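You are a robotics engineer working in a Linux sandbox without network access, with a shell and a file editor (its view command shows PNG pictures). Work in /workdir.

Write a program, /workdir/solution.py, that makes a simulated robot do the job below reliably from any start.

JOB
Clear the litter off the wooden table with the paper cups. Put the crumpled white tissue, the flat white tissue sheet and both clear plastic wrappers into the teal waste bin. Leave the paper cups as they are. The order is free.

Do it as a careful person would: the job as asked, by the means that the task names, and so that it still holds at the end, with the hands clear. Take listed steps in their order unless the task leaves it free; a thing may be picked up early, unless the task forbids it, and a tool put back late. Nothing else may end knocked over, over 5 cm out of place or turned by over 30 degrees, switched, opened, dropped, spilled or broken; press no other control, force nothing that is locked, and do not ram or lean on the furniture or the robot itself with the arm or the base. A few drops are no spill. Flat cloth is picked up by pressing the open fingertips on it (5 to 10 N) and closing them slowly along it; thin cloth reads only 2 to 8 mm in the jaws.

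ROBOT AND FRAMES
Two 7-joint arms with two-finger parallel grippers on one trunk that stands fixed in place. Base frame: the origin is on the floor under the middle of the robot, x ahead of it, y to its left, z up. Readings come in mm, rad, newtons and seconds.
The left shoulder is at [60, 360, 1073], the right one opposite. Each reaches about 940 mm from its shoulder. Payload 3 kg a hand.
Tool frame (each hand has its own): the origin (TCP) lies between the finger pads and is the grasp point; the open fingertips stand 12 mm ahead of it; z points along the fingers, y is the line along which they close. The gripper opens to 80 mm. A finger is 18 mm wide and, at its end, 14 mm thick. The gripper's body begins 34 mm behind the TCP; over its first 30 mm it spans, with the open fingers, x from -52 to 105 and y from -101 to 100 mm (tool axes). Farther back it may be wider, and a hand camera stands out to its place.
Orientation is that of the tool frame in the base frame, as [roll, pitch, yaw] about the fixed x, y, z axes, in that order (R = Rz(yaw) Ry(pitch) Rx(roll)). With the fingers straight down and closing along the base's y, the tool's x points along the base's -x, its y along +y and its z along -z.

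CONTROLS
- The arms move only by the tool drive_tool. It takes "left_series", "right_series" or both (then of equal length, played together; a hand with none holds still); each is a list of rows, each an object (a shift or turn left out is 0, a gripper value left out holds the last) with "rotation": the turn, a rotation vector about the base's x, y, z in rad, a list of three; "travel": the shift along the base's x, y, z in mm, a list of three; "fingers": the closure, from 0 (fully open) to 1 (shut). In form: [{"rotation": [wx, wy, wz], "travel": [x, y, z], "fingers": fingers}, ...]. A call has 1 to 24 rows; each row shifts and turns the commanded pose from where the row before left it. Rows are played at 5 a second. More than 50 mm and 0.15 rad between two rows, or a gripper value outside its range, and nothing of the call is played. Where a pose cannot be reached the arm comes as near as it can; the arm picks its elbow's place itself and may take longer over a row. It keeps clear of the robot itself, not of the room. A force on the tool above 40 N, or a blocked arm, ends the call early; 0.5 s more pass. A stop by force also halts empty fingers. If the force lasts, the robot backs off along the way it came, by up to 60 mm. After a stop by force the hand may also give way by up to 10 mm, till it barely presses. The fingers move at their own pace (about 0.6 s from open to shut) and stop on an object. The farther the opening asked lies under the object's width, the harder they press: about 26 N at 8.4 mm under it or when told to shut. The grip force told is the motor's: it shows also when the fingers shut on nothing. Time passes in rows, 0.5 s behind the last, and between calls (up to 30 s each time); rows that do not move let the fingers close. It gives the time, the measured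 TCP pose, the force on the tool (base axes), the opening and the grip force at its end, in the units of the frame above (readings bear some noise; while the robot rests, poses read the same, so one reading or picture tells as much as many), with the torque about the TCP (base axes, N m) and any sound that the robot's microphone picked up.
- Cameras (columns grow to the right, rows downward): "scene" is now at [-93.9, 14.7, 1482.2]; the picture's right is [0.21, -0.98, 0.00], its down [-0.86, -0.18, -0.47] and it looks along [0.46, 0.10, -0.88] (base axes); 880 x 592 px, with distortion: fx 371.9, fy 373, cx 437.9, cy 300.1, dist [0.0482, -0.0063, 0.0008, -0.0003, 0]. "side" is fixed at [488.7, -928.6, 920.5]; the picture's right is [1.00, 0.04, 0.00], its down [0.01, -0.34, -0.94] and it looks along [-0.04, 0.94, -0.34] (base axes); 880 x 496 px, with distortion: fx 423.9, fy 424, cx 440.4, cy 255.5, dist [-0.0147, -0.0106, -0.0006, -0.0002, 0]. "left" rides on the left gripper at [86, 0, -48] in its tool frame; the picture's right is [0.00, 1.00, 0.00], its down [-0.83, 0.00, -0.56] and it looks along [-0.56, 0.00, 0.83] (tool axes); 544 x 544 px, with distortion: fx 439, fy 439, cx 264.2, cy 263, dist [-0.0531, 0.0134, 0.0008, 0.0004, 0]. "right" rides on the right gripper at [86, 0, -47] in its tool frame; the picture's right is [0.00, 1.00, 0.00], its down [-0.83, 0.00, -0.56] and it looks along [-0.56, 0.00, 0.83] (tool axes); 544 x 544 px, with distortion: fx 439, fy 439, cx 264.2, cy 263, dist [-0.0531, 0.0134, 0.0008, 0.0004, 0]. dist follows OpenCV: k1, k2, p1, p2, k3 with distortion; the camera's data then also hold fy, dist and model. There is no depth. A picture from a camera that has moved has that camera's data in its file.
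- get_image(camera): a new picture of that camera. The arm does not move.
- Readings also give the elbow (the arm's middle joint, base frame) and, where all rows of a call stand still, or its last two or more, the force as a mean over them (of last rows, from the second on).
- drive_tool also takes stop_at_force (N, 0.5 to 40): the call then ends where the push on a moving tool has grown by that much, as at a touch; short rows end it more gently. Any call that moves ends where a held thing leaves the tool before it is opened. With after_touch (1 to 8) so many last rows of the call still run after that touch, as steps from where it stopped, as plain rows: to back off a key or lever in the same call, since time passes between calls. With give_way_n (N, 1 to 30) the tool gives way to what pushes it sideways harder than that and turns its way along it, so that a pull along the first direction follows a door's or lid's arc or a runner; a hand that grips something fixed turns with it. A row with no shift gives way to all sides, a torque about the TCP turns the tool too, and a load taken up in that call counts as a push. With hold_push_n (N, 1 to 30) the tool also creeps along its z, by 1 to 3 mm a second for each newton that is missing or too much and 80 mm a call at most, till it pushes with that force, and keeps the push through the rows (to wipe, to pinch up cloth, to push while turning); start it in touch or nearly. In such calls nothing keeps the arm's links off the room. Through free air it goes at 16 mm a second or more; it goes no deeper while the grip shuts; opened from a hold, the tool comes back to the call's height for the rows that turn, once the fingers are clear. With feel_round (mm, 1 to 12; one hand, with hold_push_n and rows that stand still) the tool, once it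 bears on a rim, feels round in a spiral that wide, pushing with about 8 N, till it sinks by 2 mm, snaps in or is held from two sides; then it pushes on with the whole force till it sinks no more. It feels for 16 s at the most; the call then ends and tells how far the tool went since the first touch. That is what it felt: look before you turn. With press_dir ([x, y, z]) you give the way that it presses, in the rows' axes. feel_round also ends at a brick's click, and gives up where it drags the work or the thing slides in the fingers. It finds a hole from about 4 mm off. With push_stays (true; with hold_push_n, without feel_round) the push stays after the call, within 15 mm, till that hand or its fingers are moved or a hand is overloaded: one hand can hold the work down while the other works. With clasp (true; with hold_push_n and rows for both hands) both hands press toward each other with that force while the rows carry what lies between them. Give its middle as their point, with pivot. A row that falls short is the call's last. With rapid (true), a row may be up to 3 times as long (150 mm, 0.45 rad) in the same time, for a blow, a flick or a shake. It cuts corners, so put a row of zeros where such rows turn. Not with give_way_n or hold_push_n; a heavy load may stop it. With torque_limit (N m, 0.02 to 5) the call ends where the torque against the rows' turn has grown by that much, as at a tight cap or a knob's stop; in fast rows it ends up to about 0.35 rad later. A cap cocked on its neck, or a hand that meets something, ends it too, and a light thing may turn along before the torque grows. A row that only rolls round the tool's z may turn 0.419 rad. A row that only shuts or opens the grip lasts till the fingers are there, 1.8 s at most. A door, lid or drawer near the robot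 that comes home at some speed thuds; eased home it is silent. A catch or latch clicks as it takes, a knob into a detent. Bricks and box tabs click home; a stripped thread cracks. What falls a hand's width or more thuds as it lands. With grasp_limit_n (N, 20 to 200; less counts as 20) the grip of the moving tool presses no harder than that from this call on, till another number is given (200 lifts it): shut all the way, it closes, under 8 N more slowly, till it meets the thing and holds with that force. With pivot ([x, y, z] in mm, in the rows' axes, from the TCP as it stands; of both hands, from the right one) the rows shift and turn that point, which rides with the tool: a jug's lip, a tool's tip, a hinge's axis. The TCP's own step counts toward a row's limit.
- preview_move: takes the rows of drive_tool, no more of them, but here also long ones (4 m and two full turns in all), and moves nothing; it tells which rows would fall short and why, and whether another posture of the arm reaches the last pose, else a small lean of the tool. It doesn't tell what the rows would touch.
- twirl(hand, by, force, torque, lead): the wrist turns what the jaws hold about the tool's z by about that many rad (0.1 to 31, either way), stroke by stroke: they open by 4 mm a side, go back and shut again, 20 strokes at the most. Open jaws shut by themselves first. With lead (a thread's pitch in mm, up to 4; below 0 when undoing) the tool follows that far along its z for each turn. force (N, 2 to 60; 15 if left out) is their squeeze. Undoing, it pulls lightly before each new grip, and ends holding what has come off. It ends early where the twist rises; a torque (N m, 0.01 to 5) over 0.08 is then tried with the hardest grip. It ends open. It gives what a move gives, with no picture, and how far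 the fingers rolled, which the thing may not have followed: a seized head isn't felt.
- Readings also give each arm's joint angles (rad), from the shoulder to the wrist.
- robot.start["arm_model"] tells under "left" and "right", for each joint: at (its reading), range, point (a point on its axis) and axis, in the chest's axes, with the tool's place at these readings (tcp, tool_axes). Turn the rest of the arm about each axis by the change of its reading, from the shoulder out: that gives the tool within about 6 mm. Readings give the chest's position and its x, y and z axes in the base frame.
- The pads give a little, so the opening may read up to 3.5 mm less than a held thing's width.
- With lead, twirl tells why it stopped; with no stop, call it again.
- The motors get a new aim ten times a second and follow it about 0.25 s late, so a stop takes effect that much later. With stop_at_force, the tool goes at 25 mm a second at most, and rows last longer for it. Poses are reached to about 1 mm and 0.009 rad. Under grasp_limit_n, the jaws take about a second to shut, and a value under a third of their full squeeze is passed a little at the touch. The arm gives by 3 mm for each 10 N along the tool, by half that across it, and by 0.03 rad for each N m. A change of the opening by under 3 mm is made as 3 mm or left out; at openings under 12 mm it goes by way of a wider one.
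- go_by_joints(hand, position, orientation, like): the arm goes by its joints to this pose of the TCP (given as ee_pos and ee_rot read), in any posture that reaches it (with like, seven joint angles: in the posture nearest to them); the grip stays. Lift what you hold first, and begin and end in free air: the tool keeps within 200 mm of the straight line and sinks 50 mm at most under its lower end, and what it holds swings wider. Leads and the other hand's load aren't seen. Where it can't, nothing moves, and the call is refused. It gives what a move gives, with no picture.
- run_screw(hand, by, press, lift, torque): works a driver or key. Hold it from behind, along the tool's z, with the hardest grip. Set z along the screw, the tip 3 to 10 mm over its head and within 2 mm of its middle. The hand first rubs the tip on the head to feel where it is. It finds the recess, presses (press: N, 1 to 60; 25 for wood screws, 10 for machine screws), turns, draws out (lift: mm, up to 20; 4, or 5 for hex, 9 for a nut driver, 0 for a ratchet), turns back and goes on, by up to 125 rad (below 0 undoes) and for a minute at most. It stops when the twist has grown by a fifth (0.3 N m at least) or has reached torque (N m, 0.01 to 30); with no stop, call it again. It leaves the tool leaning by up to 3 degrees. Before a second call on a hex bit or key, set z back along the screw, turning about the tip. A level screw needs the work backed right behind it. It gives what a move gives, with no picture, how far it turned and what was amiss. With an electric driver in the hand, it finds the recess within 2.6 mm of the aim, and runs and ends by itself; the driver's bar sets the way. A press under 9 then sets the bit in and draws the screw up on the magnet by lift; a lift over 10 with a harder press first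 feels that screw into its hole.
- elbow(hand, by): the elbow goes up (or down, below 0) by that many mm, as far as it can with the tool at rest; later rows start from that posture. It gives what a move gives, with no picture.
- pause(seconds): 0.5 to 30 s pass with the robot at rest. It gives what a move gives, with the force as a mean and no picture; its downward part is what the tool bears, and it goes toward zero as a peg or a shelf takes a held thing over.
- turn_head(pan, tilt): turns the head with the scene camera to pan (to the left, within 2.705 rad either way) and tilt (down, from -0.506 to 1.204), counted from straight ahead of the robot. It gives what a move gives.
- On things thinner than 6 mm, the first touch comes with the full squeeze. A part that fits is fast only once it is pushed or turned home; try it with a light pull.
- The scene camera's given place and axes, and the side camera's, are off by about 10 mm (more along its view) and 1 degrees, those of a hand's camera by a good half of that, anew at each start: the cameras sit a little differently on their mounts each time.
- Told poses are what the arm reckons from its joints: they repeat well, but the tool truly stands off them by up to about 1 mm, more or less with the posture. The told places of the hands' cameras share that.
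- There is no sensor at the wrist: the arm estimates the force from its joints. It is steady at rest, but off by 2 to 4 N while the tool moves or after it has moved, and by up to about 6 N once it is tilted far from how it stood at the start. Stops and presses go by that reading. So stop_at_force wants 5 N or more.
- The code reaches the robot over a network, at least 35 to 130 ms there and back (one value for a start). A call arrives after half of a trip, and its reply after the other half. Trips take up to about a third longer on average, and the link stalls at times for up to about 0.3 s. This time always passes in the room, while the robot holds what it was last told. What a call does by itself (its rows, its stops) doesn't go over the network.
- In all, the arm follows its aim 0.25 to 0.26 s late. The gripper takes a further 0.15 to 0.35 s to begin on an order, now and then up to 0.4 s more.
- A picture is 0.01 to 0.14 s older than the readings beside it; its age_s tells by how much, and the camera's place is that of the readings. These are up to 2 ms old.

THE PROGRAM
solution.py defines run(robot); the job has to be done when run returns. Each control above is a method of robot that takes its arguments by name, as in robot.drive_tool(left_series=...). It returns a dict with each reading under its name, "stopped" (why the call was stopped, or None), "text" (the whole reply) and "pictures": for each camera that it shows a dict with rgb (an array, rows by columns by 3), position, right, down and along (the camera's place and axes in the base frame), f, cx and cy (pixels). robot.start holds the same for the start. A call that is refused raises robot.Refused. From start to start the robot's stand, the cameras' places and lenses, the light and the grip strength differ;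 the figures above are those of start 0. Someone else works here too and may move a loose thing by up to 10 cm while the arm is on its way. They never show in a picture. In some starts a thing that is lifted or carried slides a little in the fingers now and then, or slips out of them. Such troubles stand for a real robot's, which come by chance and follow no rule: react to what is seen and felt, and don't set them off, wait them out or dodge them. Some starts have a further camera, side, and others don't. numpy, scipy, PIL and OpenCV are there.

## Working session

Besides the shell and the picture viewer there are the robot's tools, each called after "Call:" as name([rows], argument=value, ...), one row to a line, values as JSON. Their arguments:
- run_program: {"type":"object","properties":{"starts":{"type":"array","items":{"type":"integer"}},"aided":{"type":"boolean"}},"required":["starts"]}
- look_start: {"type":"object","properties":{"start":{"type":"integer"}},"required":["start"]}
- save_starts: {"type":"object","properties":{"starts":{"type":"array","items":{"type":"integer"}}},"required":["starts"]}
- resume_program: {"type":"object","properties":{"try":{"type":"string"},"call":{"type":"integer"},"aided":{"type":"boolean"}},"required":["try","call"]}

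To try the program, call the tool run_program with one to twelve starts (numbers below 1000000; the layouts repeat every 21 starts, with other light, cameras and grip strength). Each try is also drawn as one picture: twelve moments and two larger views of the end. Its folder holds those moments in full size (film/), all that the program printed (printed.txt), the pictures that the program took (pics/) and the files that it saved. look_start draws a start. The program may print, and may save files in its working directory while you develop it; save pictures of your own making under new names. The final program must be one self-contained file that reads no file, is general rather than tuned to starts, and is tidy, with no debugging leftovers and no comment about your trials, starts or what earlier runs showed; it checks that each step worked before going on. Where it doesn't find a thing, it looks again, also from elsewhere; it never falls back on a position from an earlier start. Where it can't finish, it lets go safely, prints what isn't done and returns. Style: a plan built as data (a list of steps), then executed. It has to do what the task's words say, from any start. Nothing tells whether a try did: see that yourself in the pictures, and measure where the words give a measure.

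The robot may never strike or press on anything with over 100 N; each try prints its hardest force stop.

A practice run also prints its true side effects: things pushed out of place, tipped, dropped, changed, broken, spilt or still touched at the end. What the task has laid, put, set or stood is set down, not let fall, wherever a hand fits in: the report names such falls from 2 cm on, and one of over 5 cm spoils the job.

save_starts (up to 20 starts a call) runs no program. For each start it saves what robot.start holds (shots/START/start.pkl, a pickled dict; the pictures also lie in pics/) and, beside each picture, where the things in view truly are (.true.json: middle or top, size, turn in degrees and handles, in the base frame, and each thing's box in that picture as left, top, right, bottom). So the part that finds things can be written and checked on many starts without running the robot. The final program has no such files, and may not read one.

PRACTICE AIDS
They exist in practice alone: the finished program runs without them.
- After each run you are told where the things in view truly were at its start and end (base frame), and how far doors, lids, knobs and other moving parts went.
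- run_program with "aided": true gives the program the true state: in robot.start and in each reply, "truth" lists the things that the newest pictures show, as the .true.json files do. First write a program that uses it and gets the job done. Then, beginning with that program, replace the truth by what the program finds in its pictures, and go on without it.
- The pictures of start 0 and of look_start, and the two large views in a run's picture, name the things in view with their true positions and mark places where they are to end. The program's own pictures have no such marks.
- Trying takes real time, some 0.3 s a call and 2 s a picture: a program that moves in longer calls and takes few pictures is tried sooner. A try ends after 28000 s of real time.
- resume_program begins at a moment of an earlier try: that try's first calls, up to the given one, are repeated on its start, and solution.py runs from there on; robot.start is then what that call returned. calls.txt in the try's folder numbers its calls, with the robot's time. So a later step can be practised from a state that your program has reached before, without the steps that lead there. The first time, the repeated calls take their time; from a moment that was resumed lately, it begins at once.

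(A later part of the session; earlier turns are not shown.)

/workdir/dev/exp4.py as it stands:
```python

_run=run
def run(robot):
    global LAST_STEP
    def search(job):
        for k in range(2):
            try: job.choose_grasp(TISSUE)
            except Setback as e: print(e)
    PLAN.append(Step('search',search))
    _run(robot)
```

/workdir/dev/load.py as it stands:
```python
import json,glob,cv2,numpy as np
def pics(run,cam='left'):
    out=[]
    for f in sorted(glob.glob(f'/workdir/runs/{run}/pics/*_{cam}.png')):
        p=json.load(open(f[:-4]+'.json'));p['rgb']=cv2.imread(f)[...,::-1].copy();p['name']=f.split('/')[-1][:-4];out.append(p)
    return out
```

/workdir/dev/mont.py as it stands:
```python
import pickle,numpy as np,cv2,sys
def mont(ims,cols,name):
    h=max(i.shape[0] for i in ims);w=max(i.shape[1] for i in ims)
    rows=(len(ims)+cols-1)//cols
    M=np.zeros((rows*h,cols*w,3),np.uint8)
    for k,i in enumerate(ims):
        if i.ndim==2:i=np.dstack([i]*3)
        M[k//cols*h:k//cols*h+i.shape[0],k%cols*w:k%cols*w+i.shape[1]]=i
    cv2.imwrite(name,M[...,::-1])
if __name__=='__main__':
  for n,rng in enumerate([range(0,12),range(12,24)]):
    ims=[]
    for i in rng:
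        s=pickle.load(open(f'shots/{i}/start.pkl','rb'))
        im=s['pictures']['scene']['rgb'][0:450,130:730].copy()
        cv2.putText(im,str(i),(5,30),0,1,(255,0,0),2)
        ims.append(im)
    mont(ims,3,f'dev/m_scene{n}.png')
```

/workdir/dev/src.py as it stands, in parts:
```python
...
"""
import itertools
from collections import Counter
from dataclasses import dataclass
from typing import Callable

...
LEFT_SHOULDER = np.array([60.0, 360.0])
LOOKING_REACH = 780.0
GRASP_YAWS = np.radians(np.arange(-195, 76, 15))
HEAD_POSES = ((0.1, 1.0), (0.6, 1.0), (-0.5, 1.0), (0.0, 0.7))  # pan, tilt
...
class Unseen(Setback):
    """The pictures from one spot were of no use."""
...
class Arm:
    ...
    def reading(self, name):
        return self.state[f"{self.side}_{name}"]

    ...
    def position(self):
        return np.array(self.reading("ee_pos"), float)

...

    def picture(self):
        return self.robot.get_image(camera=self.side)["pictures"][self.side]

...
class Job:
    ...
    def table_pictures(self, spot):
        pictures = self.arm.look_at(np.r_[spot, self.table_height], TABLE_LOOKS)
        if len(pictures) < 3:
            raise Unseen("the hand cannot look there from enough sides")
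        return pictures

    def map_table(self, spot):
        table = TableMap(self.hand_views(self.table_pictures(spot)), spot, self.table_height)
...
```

```bash
cd /workdir; ls runs/020_start215 runs/020_start211; cat runs/020_start215/joints.txt | awk 'NR%3==0' | cut -c1-130 | head -120
```

```text
runs/020_start211:
calls.txt
film
film.png
g01.pkl
g02.pkl
g03.pkl
g04.pkl
joints.txt
log.txt
pics
printed.txt
solution.py

runs/020_start215:
calls.txt
film
film.png
g01.pkl
g02.pkl
g03.pkl
g04.pkl
joints.txt
log.txt
pics
printed.txt
solution.py
l 7.8 [ 400.  421. 1080.] -0.0 [-0.12, -0.65, -0.06, 2.66, -0.04, 1.13, -0.14] [-65.0, 350.0, 1375.0]
l 15.2 [ 535.  137. 1066.] -0.4 [0.03, 0.24, 0.44, 1.75, -0.06, 1.62, 0.09] [207.0, 320.0, 1362.0]
l 29.5 [ 400.  419. 1080.] -0.0 [-0.43, -0.67, 0.23, 2.66, 0.16, 1.14, -0.32] [-54.0, 287.0, 1370.0]
l 42.3 [ 454.   64. 1090.] 0.71 [-0.33, -0.23, 0.86, 2.17, 0.38, 1.21, 1.06] [61.0, 295.0, 1393.0]
l 50.1 [ 591.  152. 1052.] -2.8 [-0.33, -0.01, 0.74, 2.2, -0.29, 0.76, -2.19] [132.0, 326.0, 1390.0]
l 58.6 [541. 215. 811.] -0.52 [-0.23, 0.41, 0.47, 2.37, -0.44, 0.44, 0.08] [257.0, 368.0, 1333.0]
l 69.8 [541. 215. 722.] -0.52 [-0.07, 0.64, 0.27, 2.28, -0.6, 0.29, 0.21] [314.0, 355.0, 1278.0]
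l 76.7 [ 344. -174.  861.] -0.0 [0.56, 0.54, 0.54, 2.0, -0.41, 0.72, 1.35] [227.0, 206.0, 1308.0]
l 84.2 [ 344. -172.  428.] -0.0 [0.84, 1.67, 0.24, 1.13, -0.63, 0.4, 1.41] [249.0, 118.0, 961.0]
l 87.8 [ 344. -172.  428.] -0.0 [0.84, 1.67, 0.24, 1.13, -0.63, 0.4, 1.41] [249.0, 118.0, 961.0]
l 95.9 [ 606.  148. 1046.] -0.4 [-0.0, 0.48, 0.48, 1.48, -0.18, 1.69, 0.1] [270.0, 323.0, 1321.0]
l 105.7 [680. 233. 932.] -1.3 [-0.17, 0.44, 0.4, 1.87, -0.22, 0.87, -0.96] [267.0, 362.0, 1326.0]
l 110.0 [681. 234. 744.] -1.31 [-0.07, 0.8, 0.27, 1.83, -0.37, 0.56, -0.87] [344.0, 358.0, 1235.0]
l 121.8 [681. 233. 722.] -1.31 [-0.06, 0.86, 0.26, 1.8, -0.38, 0.53, -0.86] [351.0, 356.0, 1220.0]
l 129.7 [ 346. -172.  861.] -0.0 [0.79, 0.48, 0.29, 2.01, -0.22, 0.68, 1.22] [195.0, 189.0, 1317.0]
l 135.2 [ 346. -173.  428.] -0.0 [0.96, 1.65, 0.12, 1.14, -0.32, 0.37, 1.25] [230.0, 102.0, 966.0]
l 141.9 [ 346. -174.  861.] -0.0 [0.79, 0.48, 0.3, 2.01, -0.22, 0.68, 1.22] [196.0, 189.0, 1316.0]
l 149.9 [ 612.  279. 1094.] -1.6 [0.09, 0.03, 0.11, 1.97, -0.17, 1.18, -1.34] [150.0, 344.0, 1387.0]
l 156.8 [518.  57. 813.] -2.36 [0.31, 0.46, 0.26, 2.21, -0.24, 0.49, -1.61] [256.0, 276.0, 1320.0]
l 167.4 [518.  56. 722.] -2.35 [0.37, 0.69, 0.18, 2.13, -0.33, 0.34, -1.54] [301.0, 251.0, 1265.0]
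l 174.0 [517.  56. 862.] -2.35 [0.26, 0.35, 0.32, 2.22, -0.2, 0.59, -1.62] [230.0, 288.0, 1343.0]
l 183.4 [ 344. -172.  427.] -0.0 [1.08, 1.64, 0.0, 1.16, -0.0, 0.34, 1.08] [207.0, 87.0, 969.0]
l 187.9 [ 344. -172.  427.] 0.0 [1.08, 1.64, 0.0, 1.16, -0.0, 0.34, 1.08] [207.0, 87.0, 969.0]
l 194.8 [ 502.   36. 1092.] 0.71 [0.77, 0.02, -0.2, 1.99, 0.21, 1.2, 1.19] [133.0, 312.0, 1388.0]
l 202.6 [ 639.  126. 1052.] -2.8 [0.49, 0.14, -0.07, 2.0, -0.28, 0.79, -2.2] [175.0, 305.0, 1374.0]
l 210.0 [643. 143. 811.] -1.05 [0.56, 0.62, -0.22, 1.93, 0.22, 0.62, -0.84] [279.0, 241.0, 1284.0]
l 219.3 [643. 142. 723.] -1.05 [0.52, 0.81, -0.16, 1.86, 0.25, 0.49, -0.85] [314.0, 228.0, 1231.0]
l 230.6 [ 345. -173.  861.] -0.01 [1.36, 0.48, -0.29, 2.01, 0.2, 0.68, 0.94] [128.0, 153.0, 1317.0]
l 238.3 [ 345. -173.  428.] 0.01 [1.18, 1.64, -0.1, 1.16, 0.29, 0.35, 0.93] [185.0, 77.0, 968.0]
l 242.2 [ 345. -173.  428.] 0.01 [1.18, 1.64, -0.1, 1.16, 0.29, 0.35, 0.93] [185.0, 77.0, 968.0]
l 253.2 [ 456.   66. 1092.] 0.7 [1.01, -0.16, -0.42, 2.17, 0.14, 1.18, 1.24] [102.0, 357.0, 1397.0]
l 263.3 [ 591.  153. 1053.] -2.8 [1.02, -0.01, -0.6, 2.2, -0.31, 0.76, -2.18] [133.0, 330.0, 1390.0]
l 276.9 [ 559.   74. 1091.] 0.7 [1.2, 0.16, -0.78, 1.86, 0.31, 1.27, 1.02] [153.0, 280.0, 1376.0]
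l 284.8 [ 697.  163. 1053.] -2.8 [0.74, 0.29, -0.44, 1.84, -0.1, 0.81, -2.4] [203.0, 278.0, 1355.0]
l 297.0 [ 541.  266. 1094.] -1.6 [1.02, -0.23, -0.73, 2.19, -0.32, 1.18, -1.16] [101.0, 399.0, 1395.0]
l 309.2 [ 386.  145. 1047.] -0.4 [1.16, -0.2, -0.58, 2.28, -0.02, 1.47, 0.21] [103.0, 375.0, 1396.0]
l 321.9 [ 493.  -89. 1090.] 0.7 [1.66, 0.43, -1.08, 1.69, 0.58, 1.34, 1.15] [118.0, 188.0, 1344.0]
l 330.1 [ 631.   -2. 1053.] -2.8 [1.14, 0.37, -0.6, 1.75, -0.05, 0.9, -2.18] [176.0, 217.0, 1343.0]
l 342.6 [ 539.  438. 1094.] -1.6 [1.24, -0.65, -1.15, 2.21, -0.76, 1.34, -1.19] [79.0, 540.0, 1345.0]
l 355.2 [ 667.  139. 1048.] -0.36 [2.85, -1.19, -1.64, 1.02, -1.02, 2.12, 0.44] [366.0, 365.0, 1186.0]
l 367.6 [ 559.   74. 1091.] 0.7 [2.39, -1.09, -1.39, 1.8, -0.87, 1.57, 1.81] [315.0, 488.0, 1232.0]
l 375.3 [ 696.  162. 1052.] -2.8 [2.4, -1.33, -1.36, 1.74, -1.6, 1.67, -1.78] [339.0, 504.0, 1163.0]
l 387.8 [ 542.  267. 1094.] -1.6 [2.06, -1.41, -1.1, 2.08, -1.27, 2.01, -0.53] [269.0, 596.0, 1160.0]
l 400.2 [ 387.  145. 1048.] -0.4 [2.12, -1.0, -1.28, 2.22, -0.61, 1.74, 0.84] [258.0, 535.0, 1265.0]
l 412.5 [ 494.  -91. 1090.] 0.71 [2.79, -0.82, -1.65, 1.68, -0.64, 1.37, 1.92] [310.0, 365.0, 1283.0]
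l 420.4 [ 630.   -2. 1052.] -2.8 [2.73, -1.19, -1.48, 1.65, -1.48, 1.64, -1.55] [359.0, 401.0, 1198.0]
l 432.7 [ 538.  438. 1094.] -1.6 [1.68, -1.45, -1.08, 2.14, -1.3, 2.0, -0.87] [166.0, 659.0, 1151.0]
l 444.9 [ 666.  138. 1048.] -0.38 [2.85, -1.22, -1.59, 1.01, -1.07, 2.14, 0.43] [368.0, 366.0, 1180.0]
l 451.9 [ 781.  138. 1052.] -2.8 [2.67, -1.28, -1.5, 1.33, -1.59, 1.6, -1.94] [366.0, 425.0, 1168.0]
```

```bash
cd /workdir/dev; cp src.py src_v15.py; python - <<'E'
s=open('src.py').read()
s=s.replace('''import itertools
from collections import Counter
''','''import itertools
from collections import Counter
from contextlib import suppress
''')
s=s.replace('''LOOKING_REACH = 780.0
''','''EASY_POSTURE = (0.0, 0.0, 0.0, 2.2, 0.0, 0.8)  # the first six joints with the elbow up and the fingers down
LOOKING_REACH = 780.0
''')
s=s.replace('''    def picture(self):
        return self.robot.get_image''','''    def unwind(self):
        """Turns the shoulder back if it has crept toward its limit. The hand has to be high up in free air."""
        joints = self.reading("joint angles")
        if abs(joints[0]) > 0.8:
            with suppress(self.robot.Refused):
                self.state = self.robot.go_by_joints(hand=self.side, position=self.position.tolist(),
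                                                     orientation=[float(a) for a in self.reading("ee_rot")],
                                                     like=[*EASY_POSTURE, float(joints[6])])

    def picture(self):
        return self.robot.get_image''')
s=s.replace('''            raise Unseen("the hand cannot look there from enough sides")
        return pictures
''','''            raise Unseen("the hand cannot look there from enough sides")
        self.arm.unwind()
        return pictures
''')
open('src.py','w').write(s)
E
cat >> shim.py <<'E'
_u=Arm.unwind
def _unwind(s):
    a=np.round(s.reading('joint angles'),2).tolist();p=s.position;t=s.state['clock'];_u(s)
    if s.state['clock']!=t or abs(a[0])>.8: print('UNWIND',t,s.state['clock'],a,'->',np.round(s.reading('joint angles'),2).tolist(),p.round(),s.position.round(),s.state['stopped'],s.state['text'][:200].replace('\n',' '),file=_J,flush=True)
Arm.unwind=_unwind
E
cat src.py shim.py exp4.py > ../solution.py
```

```text
(no output)
```

Call:
run_program(starts=[215,211], aided=true)

```text
start 215: the program ran to its end; ended at 464 s after 355 calls; force stops 0; side effects: none; picture: runs/021_start215/film.png
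truly, at the start (base frame, mm): crumpled tissue middle [528.0, 72.0, 726.0]; teal waste bin middle [345.0, -172.0, 165.0], turned -90.0 degrees; clear plastic wrapper middle [542.0, 212.0, 715.0], its own corners [[497.0, 254.0, 724.0], [480.0, 212.0, 711.0], [578.0, 163.0, 718.0], [602.0, 202.0, 716.0]], 79% lying open; tissue sheet middle [651.0, 145.0, 714.0], its own corners [[576.0, 180.0, 711.0], [593.0, 94.0, 722.0], [721.0, 131.0, 720.0], [710.0, 198.0, 710.0]], 90% lying open; clear plastic wrapper middle [695.0, 210.0, 719.0], its own corners [[687.0, 253.0, 726.0], [654.0, 237.0, 725.0], [700.0, 160.0, 722.0], [721.0, 176.0, 713.0]], 73% lying open; paper cup middle [493.0, 414.0, 743.0], turned 153.0 degrees; paper cup middle [495.0, 418.0, 742.0], turned 153.0 degrees; paper cup middle [498.0, 423.0, 742.0], turned 153.0 degrees; paper cup middle [501.0, 428.0, 741.0], turned 153.0 degrees; paper cup middle [548.0, 532.0, 758.0], turned -56.0 degrees; paper cup middle [548.0, 532.0, 753.0], turned -56.0 degrees; paper cup middle [646.0, 404.0, 741.0], turned -22.0 degrees; paper cup middle [655.0, 488.0, 742.0], turned -117.0 degrees; paper cup middle [680.0, 554.0, 795.0], turned -175.0 degrees; paper cup middle [663.0, 484.0, 742.0], turned 80.0 degrees; paper cup middle [681.0, 559.0, 794.0], turned -74.0 degrees
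truly, at the end (base frame, mm): 
Done: move the arms out of the head camera's way.
Done: find the table with the cups.
Done: measure the table.
Done: find the bin.
Done: put both wrappers into the bin.
Done: put the crumpled and the flat tissue into the bin.
Done: make sure that no litter is left on the table.
Done: make sure that nothing hangs on the bin's rim.
no further tissue is to be seen on the table
no further tissue is to be seen on the table
Done: search.
Done: draw the hand back.

start 211: the program ran to its end; ended at 480 s after 393 calls; force stops 0; side effects: none; picture: runs/021_start211/film.png
truly, at the start (base frame, mm): crumpled tissue middle [528.0, 22.0, 726.0]; teal waste bin middle [345.0, -222.0, 165.0], turned -90.0 degrees; clear plastic wrapper middle [542.0, 162.0, 715.0], its own corners [[497.0, 204.0, 724.0], [480.0, 162.0, 711.0], [578.0, 113.0, 718.0], [602.0, 152.0, 716.0]], 79% lying open; tissue sheet middle [651.0, 95.0, 714.0], its own corners [[576.0, 130.0, 711.0], [593.0, 44.0, 722.0], [721.0, 81.0, 720.0], [710.0, 148.0, 710.0]], 90% lying open; clear plastic wrapper middle [695.0, 160.0, 719.0], its own corners [[687.0, 203.0, 726.0], [654.0, 187.0, 725.0], [700.0, 110.0, 722.0], [721.0, 126.0, 713.0]], 73% lying open; paper cup middle [646.0, 354.0, 741.0], turned -22.0 degrees; paper cup middle [493.0, 364.0, 743.0], turned 153.0 degrees; paper cup middle [495.0, 368.0, 742.0], turned 153.0 degrees; paper cup middle [498.0, 373.0, 742.0], turned 153.0 degrees; paper cup middle [501.0, 378.0, 741.0], turned 153.0 degrees; paper cup middle [655.0, 438.0, 742.0], turned -117.0 degrees; paper cup middle [663.0, 434.0, 742.0], turned 80.0 degrees; paper cup middle [680.0, 504.0, 795.0], turned -175.0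 degrees; paper cup middle [672.0, 431.0, 741.0], turned -145.0 degrees; paper cup middle [741.0, 299.0, 743.0], turned 9.0 degrees; paper cup middle [741.0, 305.0, 743.0], turned 144.0 degrees
truly, at the end (base frame, mm): 
Done: move the arms out of the head camera's way.
Done: find the table with the cups.
Done: measure the table.
Done: find the bin.
Done: put both wrappers into the bin.
Done: put the crumpled and the flat tissue into the bin.
Done: make sure that no litter is left on the table.
Done: make sure that nothing hangs on the bin's rim.
no further tissue is to be seen on the table
no further tissue is to be seen on the table
Done: search.
Done: draw the hand back.
```

```bash
cd /workdir; for r in runs/021*; do echo $r; grep UNWIND $r/joints.txt | cut -c1-330; python - <<E
import re
m=[float(re.search(r'\] \S+ \[(\S+),',l).group(1)) for l in open('$r/joints.txt') if l.startswith('l ')]
print(max(m),min(m))
E
done
```

```text
runs/021_start211
UNWIND 296.3 298.3 [0.8, -0.02, -0.36, 2.22, -0.32, 0.76, -2.15] -> [0.8, -0.02, -0.36, 2.22, -0.32, 0.76, -2.14] [ 580.  142. 1049.] [ 580.  142. 1049.] None clock: 298.3 left_ee_pos: [579.7, 141.8, 1049.0] left_ee_rot: [-3.14, -0.299, 0.344] left_wrist_force: [-0.1, -1.7, 0.3] left_torque: [0.23, 0.24, -0.09] left_gripper_widt
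UNWIND 406.8 409.1 [0.94, -0.02, -0.5, 2.22, -0.32, 0.76, -2.14] -> [0.49, -0.02, -0.05, 2.22, -0.31, 0.76, -2.15] [ 580.  142. 1050.] [ 580.  142. 1050.] None clock: 409.1 left_ee_pos: [579.9, 142.2, 1050.0] left_ee_rot: [-3.14, -0.3, 0.344] left_wrist_force: [-0.1, -1.6, -1.5] left_torque: [0.17, 0.0, -0.08] left_gripper_width
1.2 -0.64
runs/021_start215
UNWIND 265.0 267.2 [0.95, -0.01, -0.54, 2.2, -0.31, 0.75, -2.18] -> [0.95, -0.02, -0.54, 2.2, -0.31, 0.76, -2.18] [ 591.  153. 1053.] [ 591.  153. 1053.] None clock: 267.2 left_ee_pos: [590.9, 153.3, 1053.2] left_ee_rot: [3.138, -0.3, 0.344] left_wrist_force: [-1.4, 1.0, -2.0] left_torque: [-0.12, -0.11, -0.03] left_gripper_widt
UNWIND 303.1 305.4 [1.01, -0.02, -0.6, 2.2, -0.31, 0.76, -2.18] -> [1.01, -0.02, -0.6, 2.2, -0.31, 0.76, -2.18] [ 591.  153. 1054.] [ 591.  153. 1054.] None clock: 305.4 left_ee_pos: [590.6, 153.2, 1053.9] left_ee_rot: [-3.14, -0.3, 0.344] left_wrist_force: [-1.4, 2.1, -1.5] left_torque: [-0.2, 0.0, -0.04] left_gripper_width: 79
UNWIND 320.2 322.7 [1.36, -0.58, -0.77, 2.56, -0.8, 0.99, -1.71] -> [0.35, -0.43, 0.18, 2.62, -0.22, 0.76, -2.13] [ 444.  162. 1054.] [ 444.  162. 1054.] None clock: 322.7 left_ee_pos: [444.3, 162.4, 1054.2] left_ee_rot: [3.14, -0.306, 0.34] left_wrist_force: [-1.4, 1.3, -0.6] left_torque: [-0.23, -0.17, 0.02] left_gripper_width
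1.36 -0.47
```

```bash
cd /workdir/dev; cat src.py shim.py faults.py > ../solution.py; awk 'length>120' src.py; python -m pyflakes src.py 2>&1 | head
```

```text
python3.13: No module named pyflakes
```

Call:
run_program(starts=[215,212,210,216], aided=true)

```text
start 215: the program ran to its end; ended at 481 s after 312 calls; force stops 0; side effects: none; picture: runs/022_start215/film.png
truly, at the start (base frame, mm): crumpled tissue middle [528.0, 72.0, 726.0]; teal waste bin middle [345.0, -172.0, 165.0], turned -90.0 degrees; clear plastic wrapper middle [542.0, 212.0, 715.0], its own corners [[497.0, 254.0, 724.0], [480.0, 212.0, 711.0], [578.0, 163.0, 718.0], [602.0, 202.0, 716.0]], 79% lying open; tissue sheet middle [651.0, 145.0, 714.0], its own corners [[576.0, 180.0, 711.0], [593.0, 94.0, 722.0], [721.0, 131.0, 720.0], [710.0, 198.0, 710.0]], 90% lying open; clear plastic wrapper middle [695.0, 210.0, 719.0], its own corners [[687.0, 253.0, 726.0], [654.0, 237.0, 725.0], [700.0, 160.0, 722.0], [721.0, 176.0, 713.0]], 73% lying open; paper cup middle [493.0, 414.0, 743.0], turned 153.0 degrees; paper cup middle [495.0, 418.0, 742.0], turned 153.0 degrees; paper cup middle [498.0, 423.0, 742.0], turned 153.0 degrees; paper cup middle [501.0, 428.0, 741.0], turned 153.0 degrees; paper cup middle [548.0, 532.0, 758.0], turned -56.0 degrees; paper cup middle [548.0, 532.0, 753.0], turned -56.0 degrees; paper cup middle [646.0, 404.0, 741.0], turned -22.0 degrees; paper cup middle [655.0, 488.0, 742.0], turned -117.0 degrees; paper cup middle [680.0, 554.0, 795.0], turned -175.0 degrees; paper cup middle [663.0, 484.0, 742.0], turned 80.0 degrees; paper cup middle [681.0, 559.0, 794.0], turned -74.0 degrees
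truly, at the end (base frame, mm): 
Done: move the arms out of the head camera's way.
Done: find the table with the cups.
Done: measure the table.
Done: find the bin.
Setback (put both wrappers into the bin): the piece no longer lies where it was seen.
Setback (put both wrappers into the bin): the piece no longer lies where it was seen.
Done: put both wrappers into the bin.
Setback (put the crumpled and the flat tissue into the bin): the piece slipped out on the way.
Setback (put the crumpled and the flat tissue into the bin): the piece slipped out on the way.
Done: put the crumpled and the flat tissue into the bin.
Done: make sure that no litter is left on the table.
Done: make sure that nothing hangs on the bin's rim.
Done: draw the hand back.

start 212: the program ran to its end; ended at 371 s after 256 calls; force stops 0; side effects: none; picture: runs/022_start212/film.png
truly, at the start (base frame, mm): crumpled tissue middle [528.0, 72.0, 726.0]; teal waste bin middle [345.0, -172.0, 165.0], turned -90.0 degrees; clear plastic wrapper middle [542.0, 212.0, 715.0], its own corners [[497.0, 254.0, 724.0], [480.0, 212.0, 711.0], [578.0, 163.0, 718.0], [602.0, 202.0, 716.0]], 79% lying open; tissue sheet middle [651.0, 145.0, 714.0], its own corners [[576.0, 180.0, 711.0], [593.0, 94.0, 722.0], [721.0, 131.0, 720.0], [710.0, 198.0, 710.0]], 90% lying open; clear plastic wrapper middle [695.0, 210.0, 719.0], its own corners [[687.0, 253.0, 726.0], [654.0, 237.0, 725.0], [700.0, 160.0, 722.0], [721.0, 176.0, 713.0]], 73% lying open; paper cup middle [493.0, 414.0, 743.0], turned 153.0 degrees; paper cup middle [495.0, 418.0, 742.0], turned 153.0 degrees; paper cup middle [498.0, 423.0, 742.0], turned 153.0 degrees; paper cup middle [501.0, 428.0, 741.0],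 turned 153.0 degrees; paper cup middle [646.0, 404.0, 741.0], turned -22.0 degrees; paper cup middle [548.0, 532.0, 758.0], turned -56.0 degrees; paper cup middle [548.0, 532.0, 753.0], turned -56.0 degrees; paper cup middle [655.0, 488.0, 742.0], turned -117.0 degrees; paper cup middle [663.0, 484.0, 742.0], turned 80.0 degrees; paper cup middle [672.0, 481.0, 741.0], turned -145.0 degrees; paper cup middle [680.0, 554.0, 795.0], turned -175.0 degrees
truly, at the end (base frame, mm): 
Done: move the arms out of the head camera's way.
Done: find the table with the cups.
Done: measure the table.
Done: find the bin.
Setback (put both wrappers into the bin): the piece no longer lies where it was seen.
Done: put both wrappers into the bin.
Setback (put the crumpled and the flat tissue into the bin): the piece slipped out on the way.
Done: put the crumpled and the flat tissue into the bin.
Done: make sure that no litter is left on the table.
Done: make sure that nothing hangs on the bin's rim.
Done: draw the hand back.

start 210: the program ran to its end; ended at 567 s after 377 calls; force stops 0; side effects: none; picture: runs/022_start210/film.png
truly, at the start (base frame, mm): crumpled tissue middle [578.0, 72.0, 726.0]; teal waste bin middle [395.0, -172.0, 165.0], turned -90.0 degrees; clear plastic wrapper middle [592.0, 212.0, 715.0], its own corners [[547.0, 254.0, 724.0], [530.0, 212.0, 711.0], [628.0, 163.0, 718.0], [652.0, 202.0, 716.0]], 79% lying open; tissue sheet middle [701.0, 145.0, 714.0], its own corners [[626.0, 180.0, 711.0], [643.0, 94.0, 722.0], [771.0, 131.0, 720.0], [760.0, 198.0, 710.0]], 90% lying open; clear plastic wrapper middle [745.0, 210.0, 719.0], its own corners [[737.0, 253.0, 726.0], [704.0, 237.0, 725.0], [750.0, 160.0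, 722.0], [771.0, 176.0, 713.0]], 73% lying open; paper cup middle [543.0, 414.0, 743.0], turned 153.0 degrees; paper cup middle [545.0, 418.0, 742.0], turned 153.0 degrees; paper cup middle [548.0, 423.0, 742.0], turned 153.0 degrees; paper cup middle [551.0, 428.0, 741.0], turned 153.0 degrees; paper cup middle [696.0, 404.0, 741.0], turned -22.0 degrees; paper cup middle [598.0, 532.0, 758.0], turned -56.0 degrees; paper cup middle [598.0, 532.0, 753.0], turned -56.0 degrees; paper cup middle [791.0, 349.0, 743.0], turned 9.0 degrees; paper cup middle [791.0, 355.0, 743.0], turned 144.0 degrees; paper cup middle [791.0, 360.0, 742.0], turned 144.0 degrees; paper cup middle [705.0, 488.0, 742.0], turned -117.0 degrees
truly, at the end (base frame, mm): 
Done: move the arms out of the head camera's way.
Done: find the table with the cups.
Done: measure the table.
Done: find the bin.
Setback (put both wrappers into the bin): the piece slipped out on the way.
Setback (put both wrappers into the bin): the piece slipped out on the way.
Setback (put both wrappers into the bin): no further wrapper is to be seen on the table.
Setback (put the crumpled and the flat tissue into the bin): the piece slipped out on the way.
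Done: put the crumpled and the flat tissue into the bin.
Done: make sure that no litter is left on the table.
Done: make sure that nothing hangs on the bin's rim.
Done: put both wrappers into the bin.
Done: draw the hand back.

start 216: the program ran to its end; ended at 326 s after 229 calls; force stops 0; side effects: none; picture: runs/022_start216/film.png
truly, at the start (base frame, mm): crumpled tissue middle [578.0, 72.0, 726.0]; teal waste bin middle [395.0, -172.0, 165.0], turned -90.0 degrees; clear plastic wrapper middle [592.0, 212.0, 715.0], its own corners [[547.0, 254.0, 724.0], [530.0, 212.0, 711.0], [628.0, 163.0, 718.0], [652.0, 202.0, 716.0]], 79% lying open; tissue sheet middle [701.0, 145.0, 714.0], its own corners [[626.0, 180.0, 711.0], [643.0, 94.0, 722.0], [771.0, 131.0, 720.0], [760.0, 198.0, 710.0]], 90% lying open; clear plastic wrapper middle [745.0, 210.0, 719.0], its own corners [[737.0, 253.0, 726.0], [704.0, 237.0, 725.0], [750.0, 160.0, 722.0], [771.0, 176.0, 713.0]], 73% lying open; paper cup middle [543.0, 414.0, 743.0], turned 153.0 degrees; paper cup middle [545.0, 418.0, 742.0], turned 153.0 degrees; paper cup middle [548.0, 423.0, 742.0], turned 153.0 degrees; paper cup middle [551.0, 428.0, 741.0], turned 153.0 degrees; paper cup middle [696.0, 404.0, 741.0], turned -22.0 degrees; paper cup middle [598.0, 532.0, 758.0], turned -56.0 degrees; paper cup middle [598.0, 532.0, 753.0], turned -56.0 degrees; paper cup middle [705.0, 488.0, 742.0], turned -117.0 degrees; paper cup middle [713.0, 484.0, 742.0], turned 80.0 degrees; paper cup middle [722.0, 481.0, 741.0], turned -145.0 degrees; paper cup middle [791.0, 349.0, 743.0], turned 9.0 degrees
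truly, at the end (base frame, mm): 
Done: move the arms out of the head camera's way.
Done: find the table with the cups.
Done: measure the table.
Done: find the bin.
Done: put both wrappers into the bin.
Setback (put the crumpled and the flat tissue into the bin): the piece slipped out on the way.
Done: put the crumpled and the flat tissue into the bin.
Done: make sure that no litter is left on the table.
Done: make sure that nothing hangs on the bin's rim.
Done: draw the hand back.
```

```bash
cd /workdir/dev; cat ends.py; python ends.py 022 2; grep -h "FAULT\|GRASP\|MAP" ../runs/022_start210/log.txt | cut -c1-200
```

```text
import sys,glob,cv2,numpy as np
from load import pics
from mont import mont
ims=[]
for run in sorted(sum([glob.glob('/workdir/runs/'+a+'*') for a in sys.argv[1].split(',')],[])):
    r=run.split('/')[-1];P=pics(r)
    t=cv2.resize(P[-5]['rgb'],(272,272),interpolation=cv2.INTER_AREA);cv2.putText(t,r[4:],(3,14),0,.5,(255,255,0))
    b=np.clip(P[-2]['rgb'][92:452,92:452].astype(float)*1.5,0,255).astype(np.uint8)
    ims+=[t,cv2.resize(b,(272,272),interpolation=cv2.INTER_AREA)]
mont(ims,int(sys.argv[2]) if len(sys.argv)>2 else 6,'o2.png')
MAP [637. 128.] 711.1608214417697 [('t', [699.0, 147.0], 3, 10588), ('t', [580.0, 71.0], 24, 5166), ('w', [591.0, 213.0], 0, 4459), ('w', [739.0, 221.0], 0, 2029)]
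MAP [637. 128.] 711.1608214417697 [('t', [699.0, 147.0], 3, 10532), ('t', [580.0, 71.0], 24, 5136), ('w', [591.0, 213.0], 0, 4513), ('w', [739.0, 221.0], 0, 2056)]
GRASP wrapper [592. 212.] -0.52 64
FAULT ('wrapper', 0) lift
MAP [659. 146.] 711.1608214417697 [('t', [700.0, 147.0], 3, 10530), ('t', [580.0, 72.0], 24, 5148), ('w', [601.0, 211.0], 0, 2405), ('w', [739.0, 222.0], 0, 2083)]
GRASP wrapper [587. 224.] -0.52 64
FAULT ('wrapper', 0) None
MAP [660. 147.] 711.1608214417697 [('t', [700.0, 147.0], 3, 10563), ('t', [580.0, 71.0], 24, 5132), ('w', [739.0, 222.0], 0, 2079)]
GRASP wrapper [735. 228.] -1.31 64
FAULT ('wrapper', 1) carry
MAP [660. 146.] 711.1608214417697 [('t', [698.0, 146.0], 3, 10595), ('t', [580.0, 71.0], 21, 5121)]
MAP [736. 102.] 711.1608214417697 [('t', [698.0, 144.0], 3, 10386), ('t', [579.0, 70.0], 15, 4927)]
MAP [531. 126.] 711.1608214417697 [('t', [572.0, 95.0], 27, 2180)]
MAP [616. -19.] 711.1608214417697 [('t', [695.0, 143.0], 3, 10572), ('t', [578.0, 71.0], 24, 5163)]
MAP [698. -27.] 711.1608214417697 [('t', [696.0, 142.0], 3, 10514), ('t', [577.0, 71.0], 24, 5229)]
MAP [730. 276.] 711.1608214417697 [('t', [700.0, 147.0], 3, 10692)]
MAP [700. 147.] 711.1608214417697 [('t', [698.0, 145.0], 3, 10523), ('t', [579.0, 69.0], 15, 4846)]
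GRASP tissue [583.  75.] -1.83 80.0
FAULT ('tissue', 0) bin
MAP [639. 107.] 711.1608214417697 [('t', [697.0, 145.0], 3, 10543)]
GRASP tissue [696. 146.] -1.05 60
FAULT ('tissue', 1) lift
MAP [697. 145.] 711.1608214417697 [('t', [702.0, 141.0], 6, 6459), ('w', [656.0, 109.0], 0, 699)]
GRASP tissue [703. 148.] -2.09 60
FAULT ('tissue', 1) None
MAP [673. 118.] 711.1608214417697 [('w', [665.0, 128.0], 0, 2234)]
MAP [665. 128.] 711.1608214417697 [('w', [665.0, 128.0], 0, 2182)]
GRASP wrapper [665. 128.] -0.26 64
FAULT ('wrapper', 1) None
MAP [637. 128.] 711.1608214417697 []
```

View /workdir/dev/o2.png

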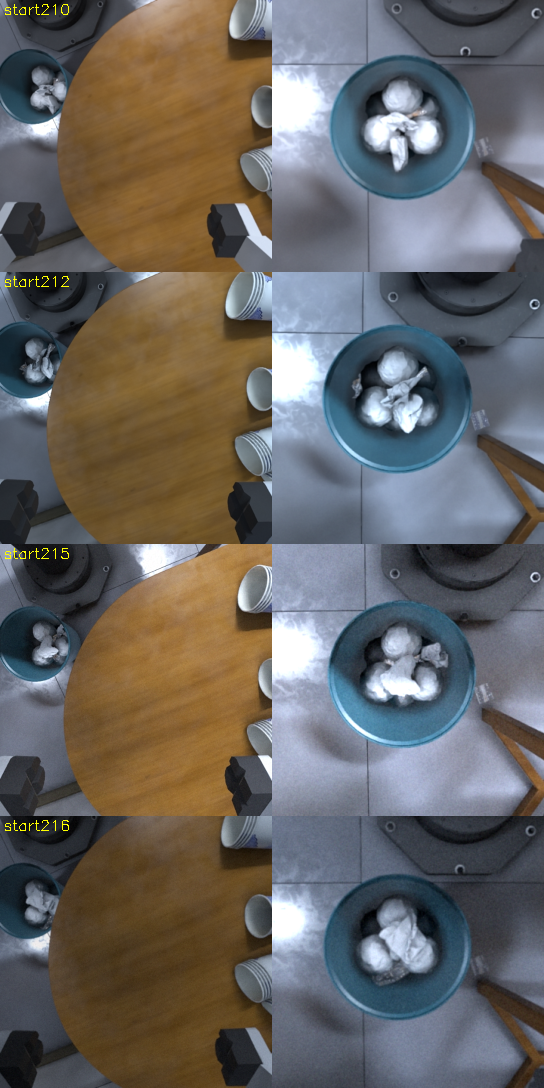

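```bash
cd /workdir/dev; python - <<'E'
import ast,re,collections
s=open('src.py').read();t=ast.parse(s)
names=collections.Counter(re.findall(r'[A-Za-z_]\w*',s))
defs=set()
for n in ast.walk(t):
    if isinstance(n,(ast.FunctionDef,ast.ClassDef)): defs.add(n.name)
    if isinstance(n,ast.Name) and isinstance(n.ctx,ast.Store): defs.add(n.id)
    if isinstance(n,ast.Attribute) and isinstance(n.ctx,ast.Store): defs.add(n.attr)
    if isinstance(n,ast.alias): defs.add(n.asname or n.name)
    if isinstance(n,ast.arg): defs.add(n.arg)
print('used once:',[d for d in defs if names[d]<2])
print('long lines:',[i+1 for i,l in enumerate(s.split('\n')) if len(l)>120])
E
grep -n "open(\|truth\|pickle\|imwrite\|start " src.py; grep -n "#" src.py | cut -c1-140; cp src.py src_v16.py; cp src.py ../solution.py; md5sum src.py ../solution.py
```

```text
used once: ['run']
long lines: []
19:# The hand, in its tool frame.
23:HAND_OUTLINE = ((-32, 32, -101, 101), (-52, 105, -28, 28))  # body and camera: x from, to; y from, to
27:# The robot.
30:EASY_POSTURE = (0.0, 0.0, 0.0, 2.2, 0.0, 0.8)  # the first six joints with the elbow up and the fingers down
33:HEAD_POSES = ((0.1, 1.0), (0.6, 1.0), (-0.5, 1.0), (0.0, 0.7))  # pan, tilt
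36:# Ways to look at a place with the hand camera: yaw, lean, distance.
40:# Usual heights of a table and of a waste bin. They only aim the first look; both are then measured.
43:HOVER, CARRY, APPROACH = 100.0, 150.0, 220.0  # heights of the TCP over the table
45:FILM_LEVEL, WHITE_LEVEL = 0.21, 0.75  # on a scale from bare wood (0) to white paper (1)
66:# ---------------------------------------------------------------------------------------- pictures
233:# --------------------------------------------------------------------------------------- the table
393:# ------------------------------------------------------------------------------------------ grasps
456:# ----------------------------------------------------------------------------------------- the bin
520:# ----------------------------------------------------------------------------------------- the arm
630:# ----------------------------------------------------------------------------------------- the job
638:        self.white = None           # of the hand camera
639:        self.mount = np.zeros(6)    # of the hand camera
641:        self.touch_height = None    # of the TCP with the fingertips on the table, once that has been felt
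642:        self.spots = []             # places from which to map the table, the likeliest first
643:        self.focus = None           # the middle of the litter as it was last seen
645:        self.bin_sighting = None    # the head's pose, and where it saw the bin when the rim was measured
646:        self.grasp = None           # the grasp under way
647:        self.missed = []            # grasps that brought nothing to the bin
916:# ---------------------------------------------------------------------------------------- the plan
928:# The wrappers go first because film that lies on a tissue cannot be told from it.
c95329e07e09522014c240abce679e35  src.py
c95329e07e09522014c240abce679e35  ../solution.py
```

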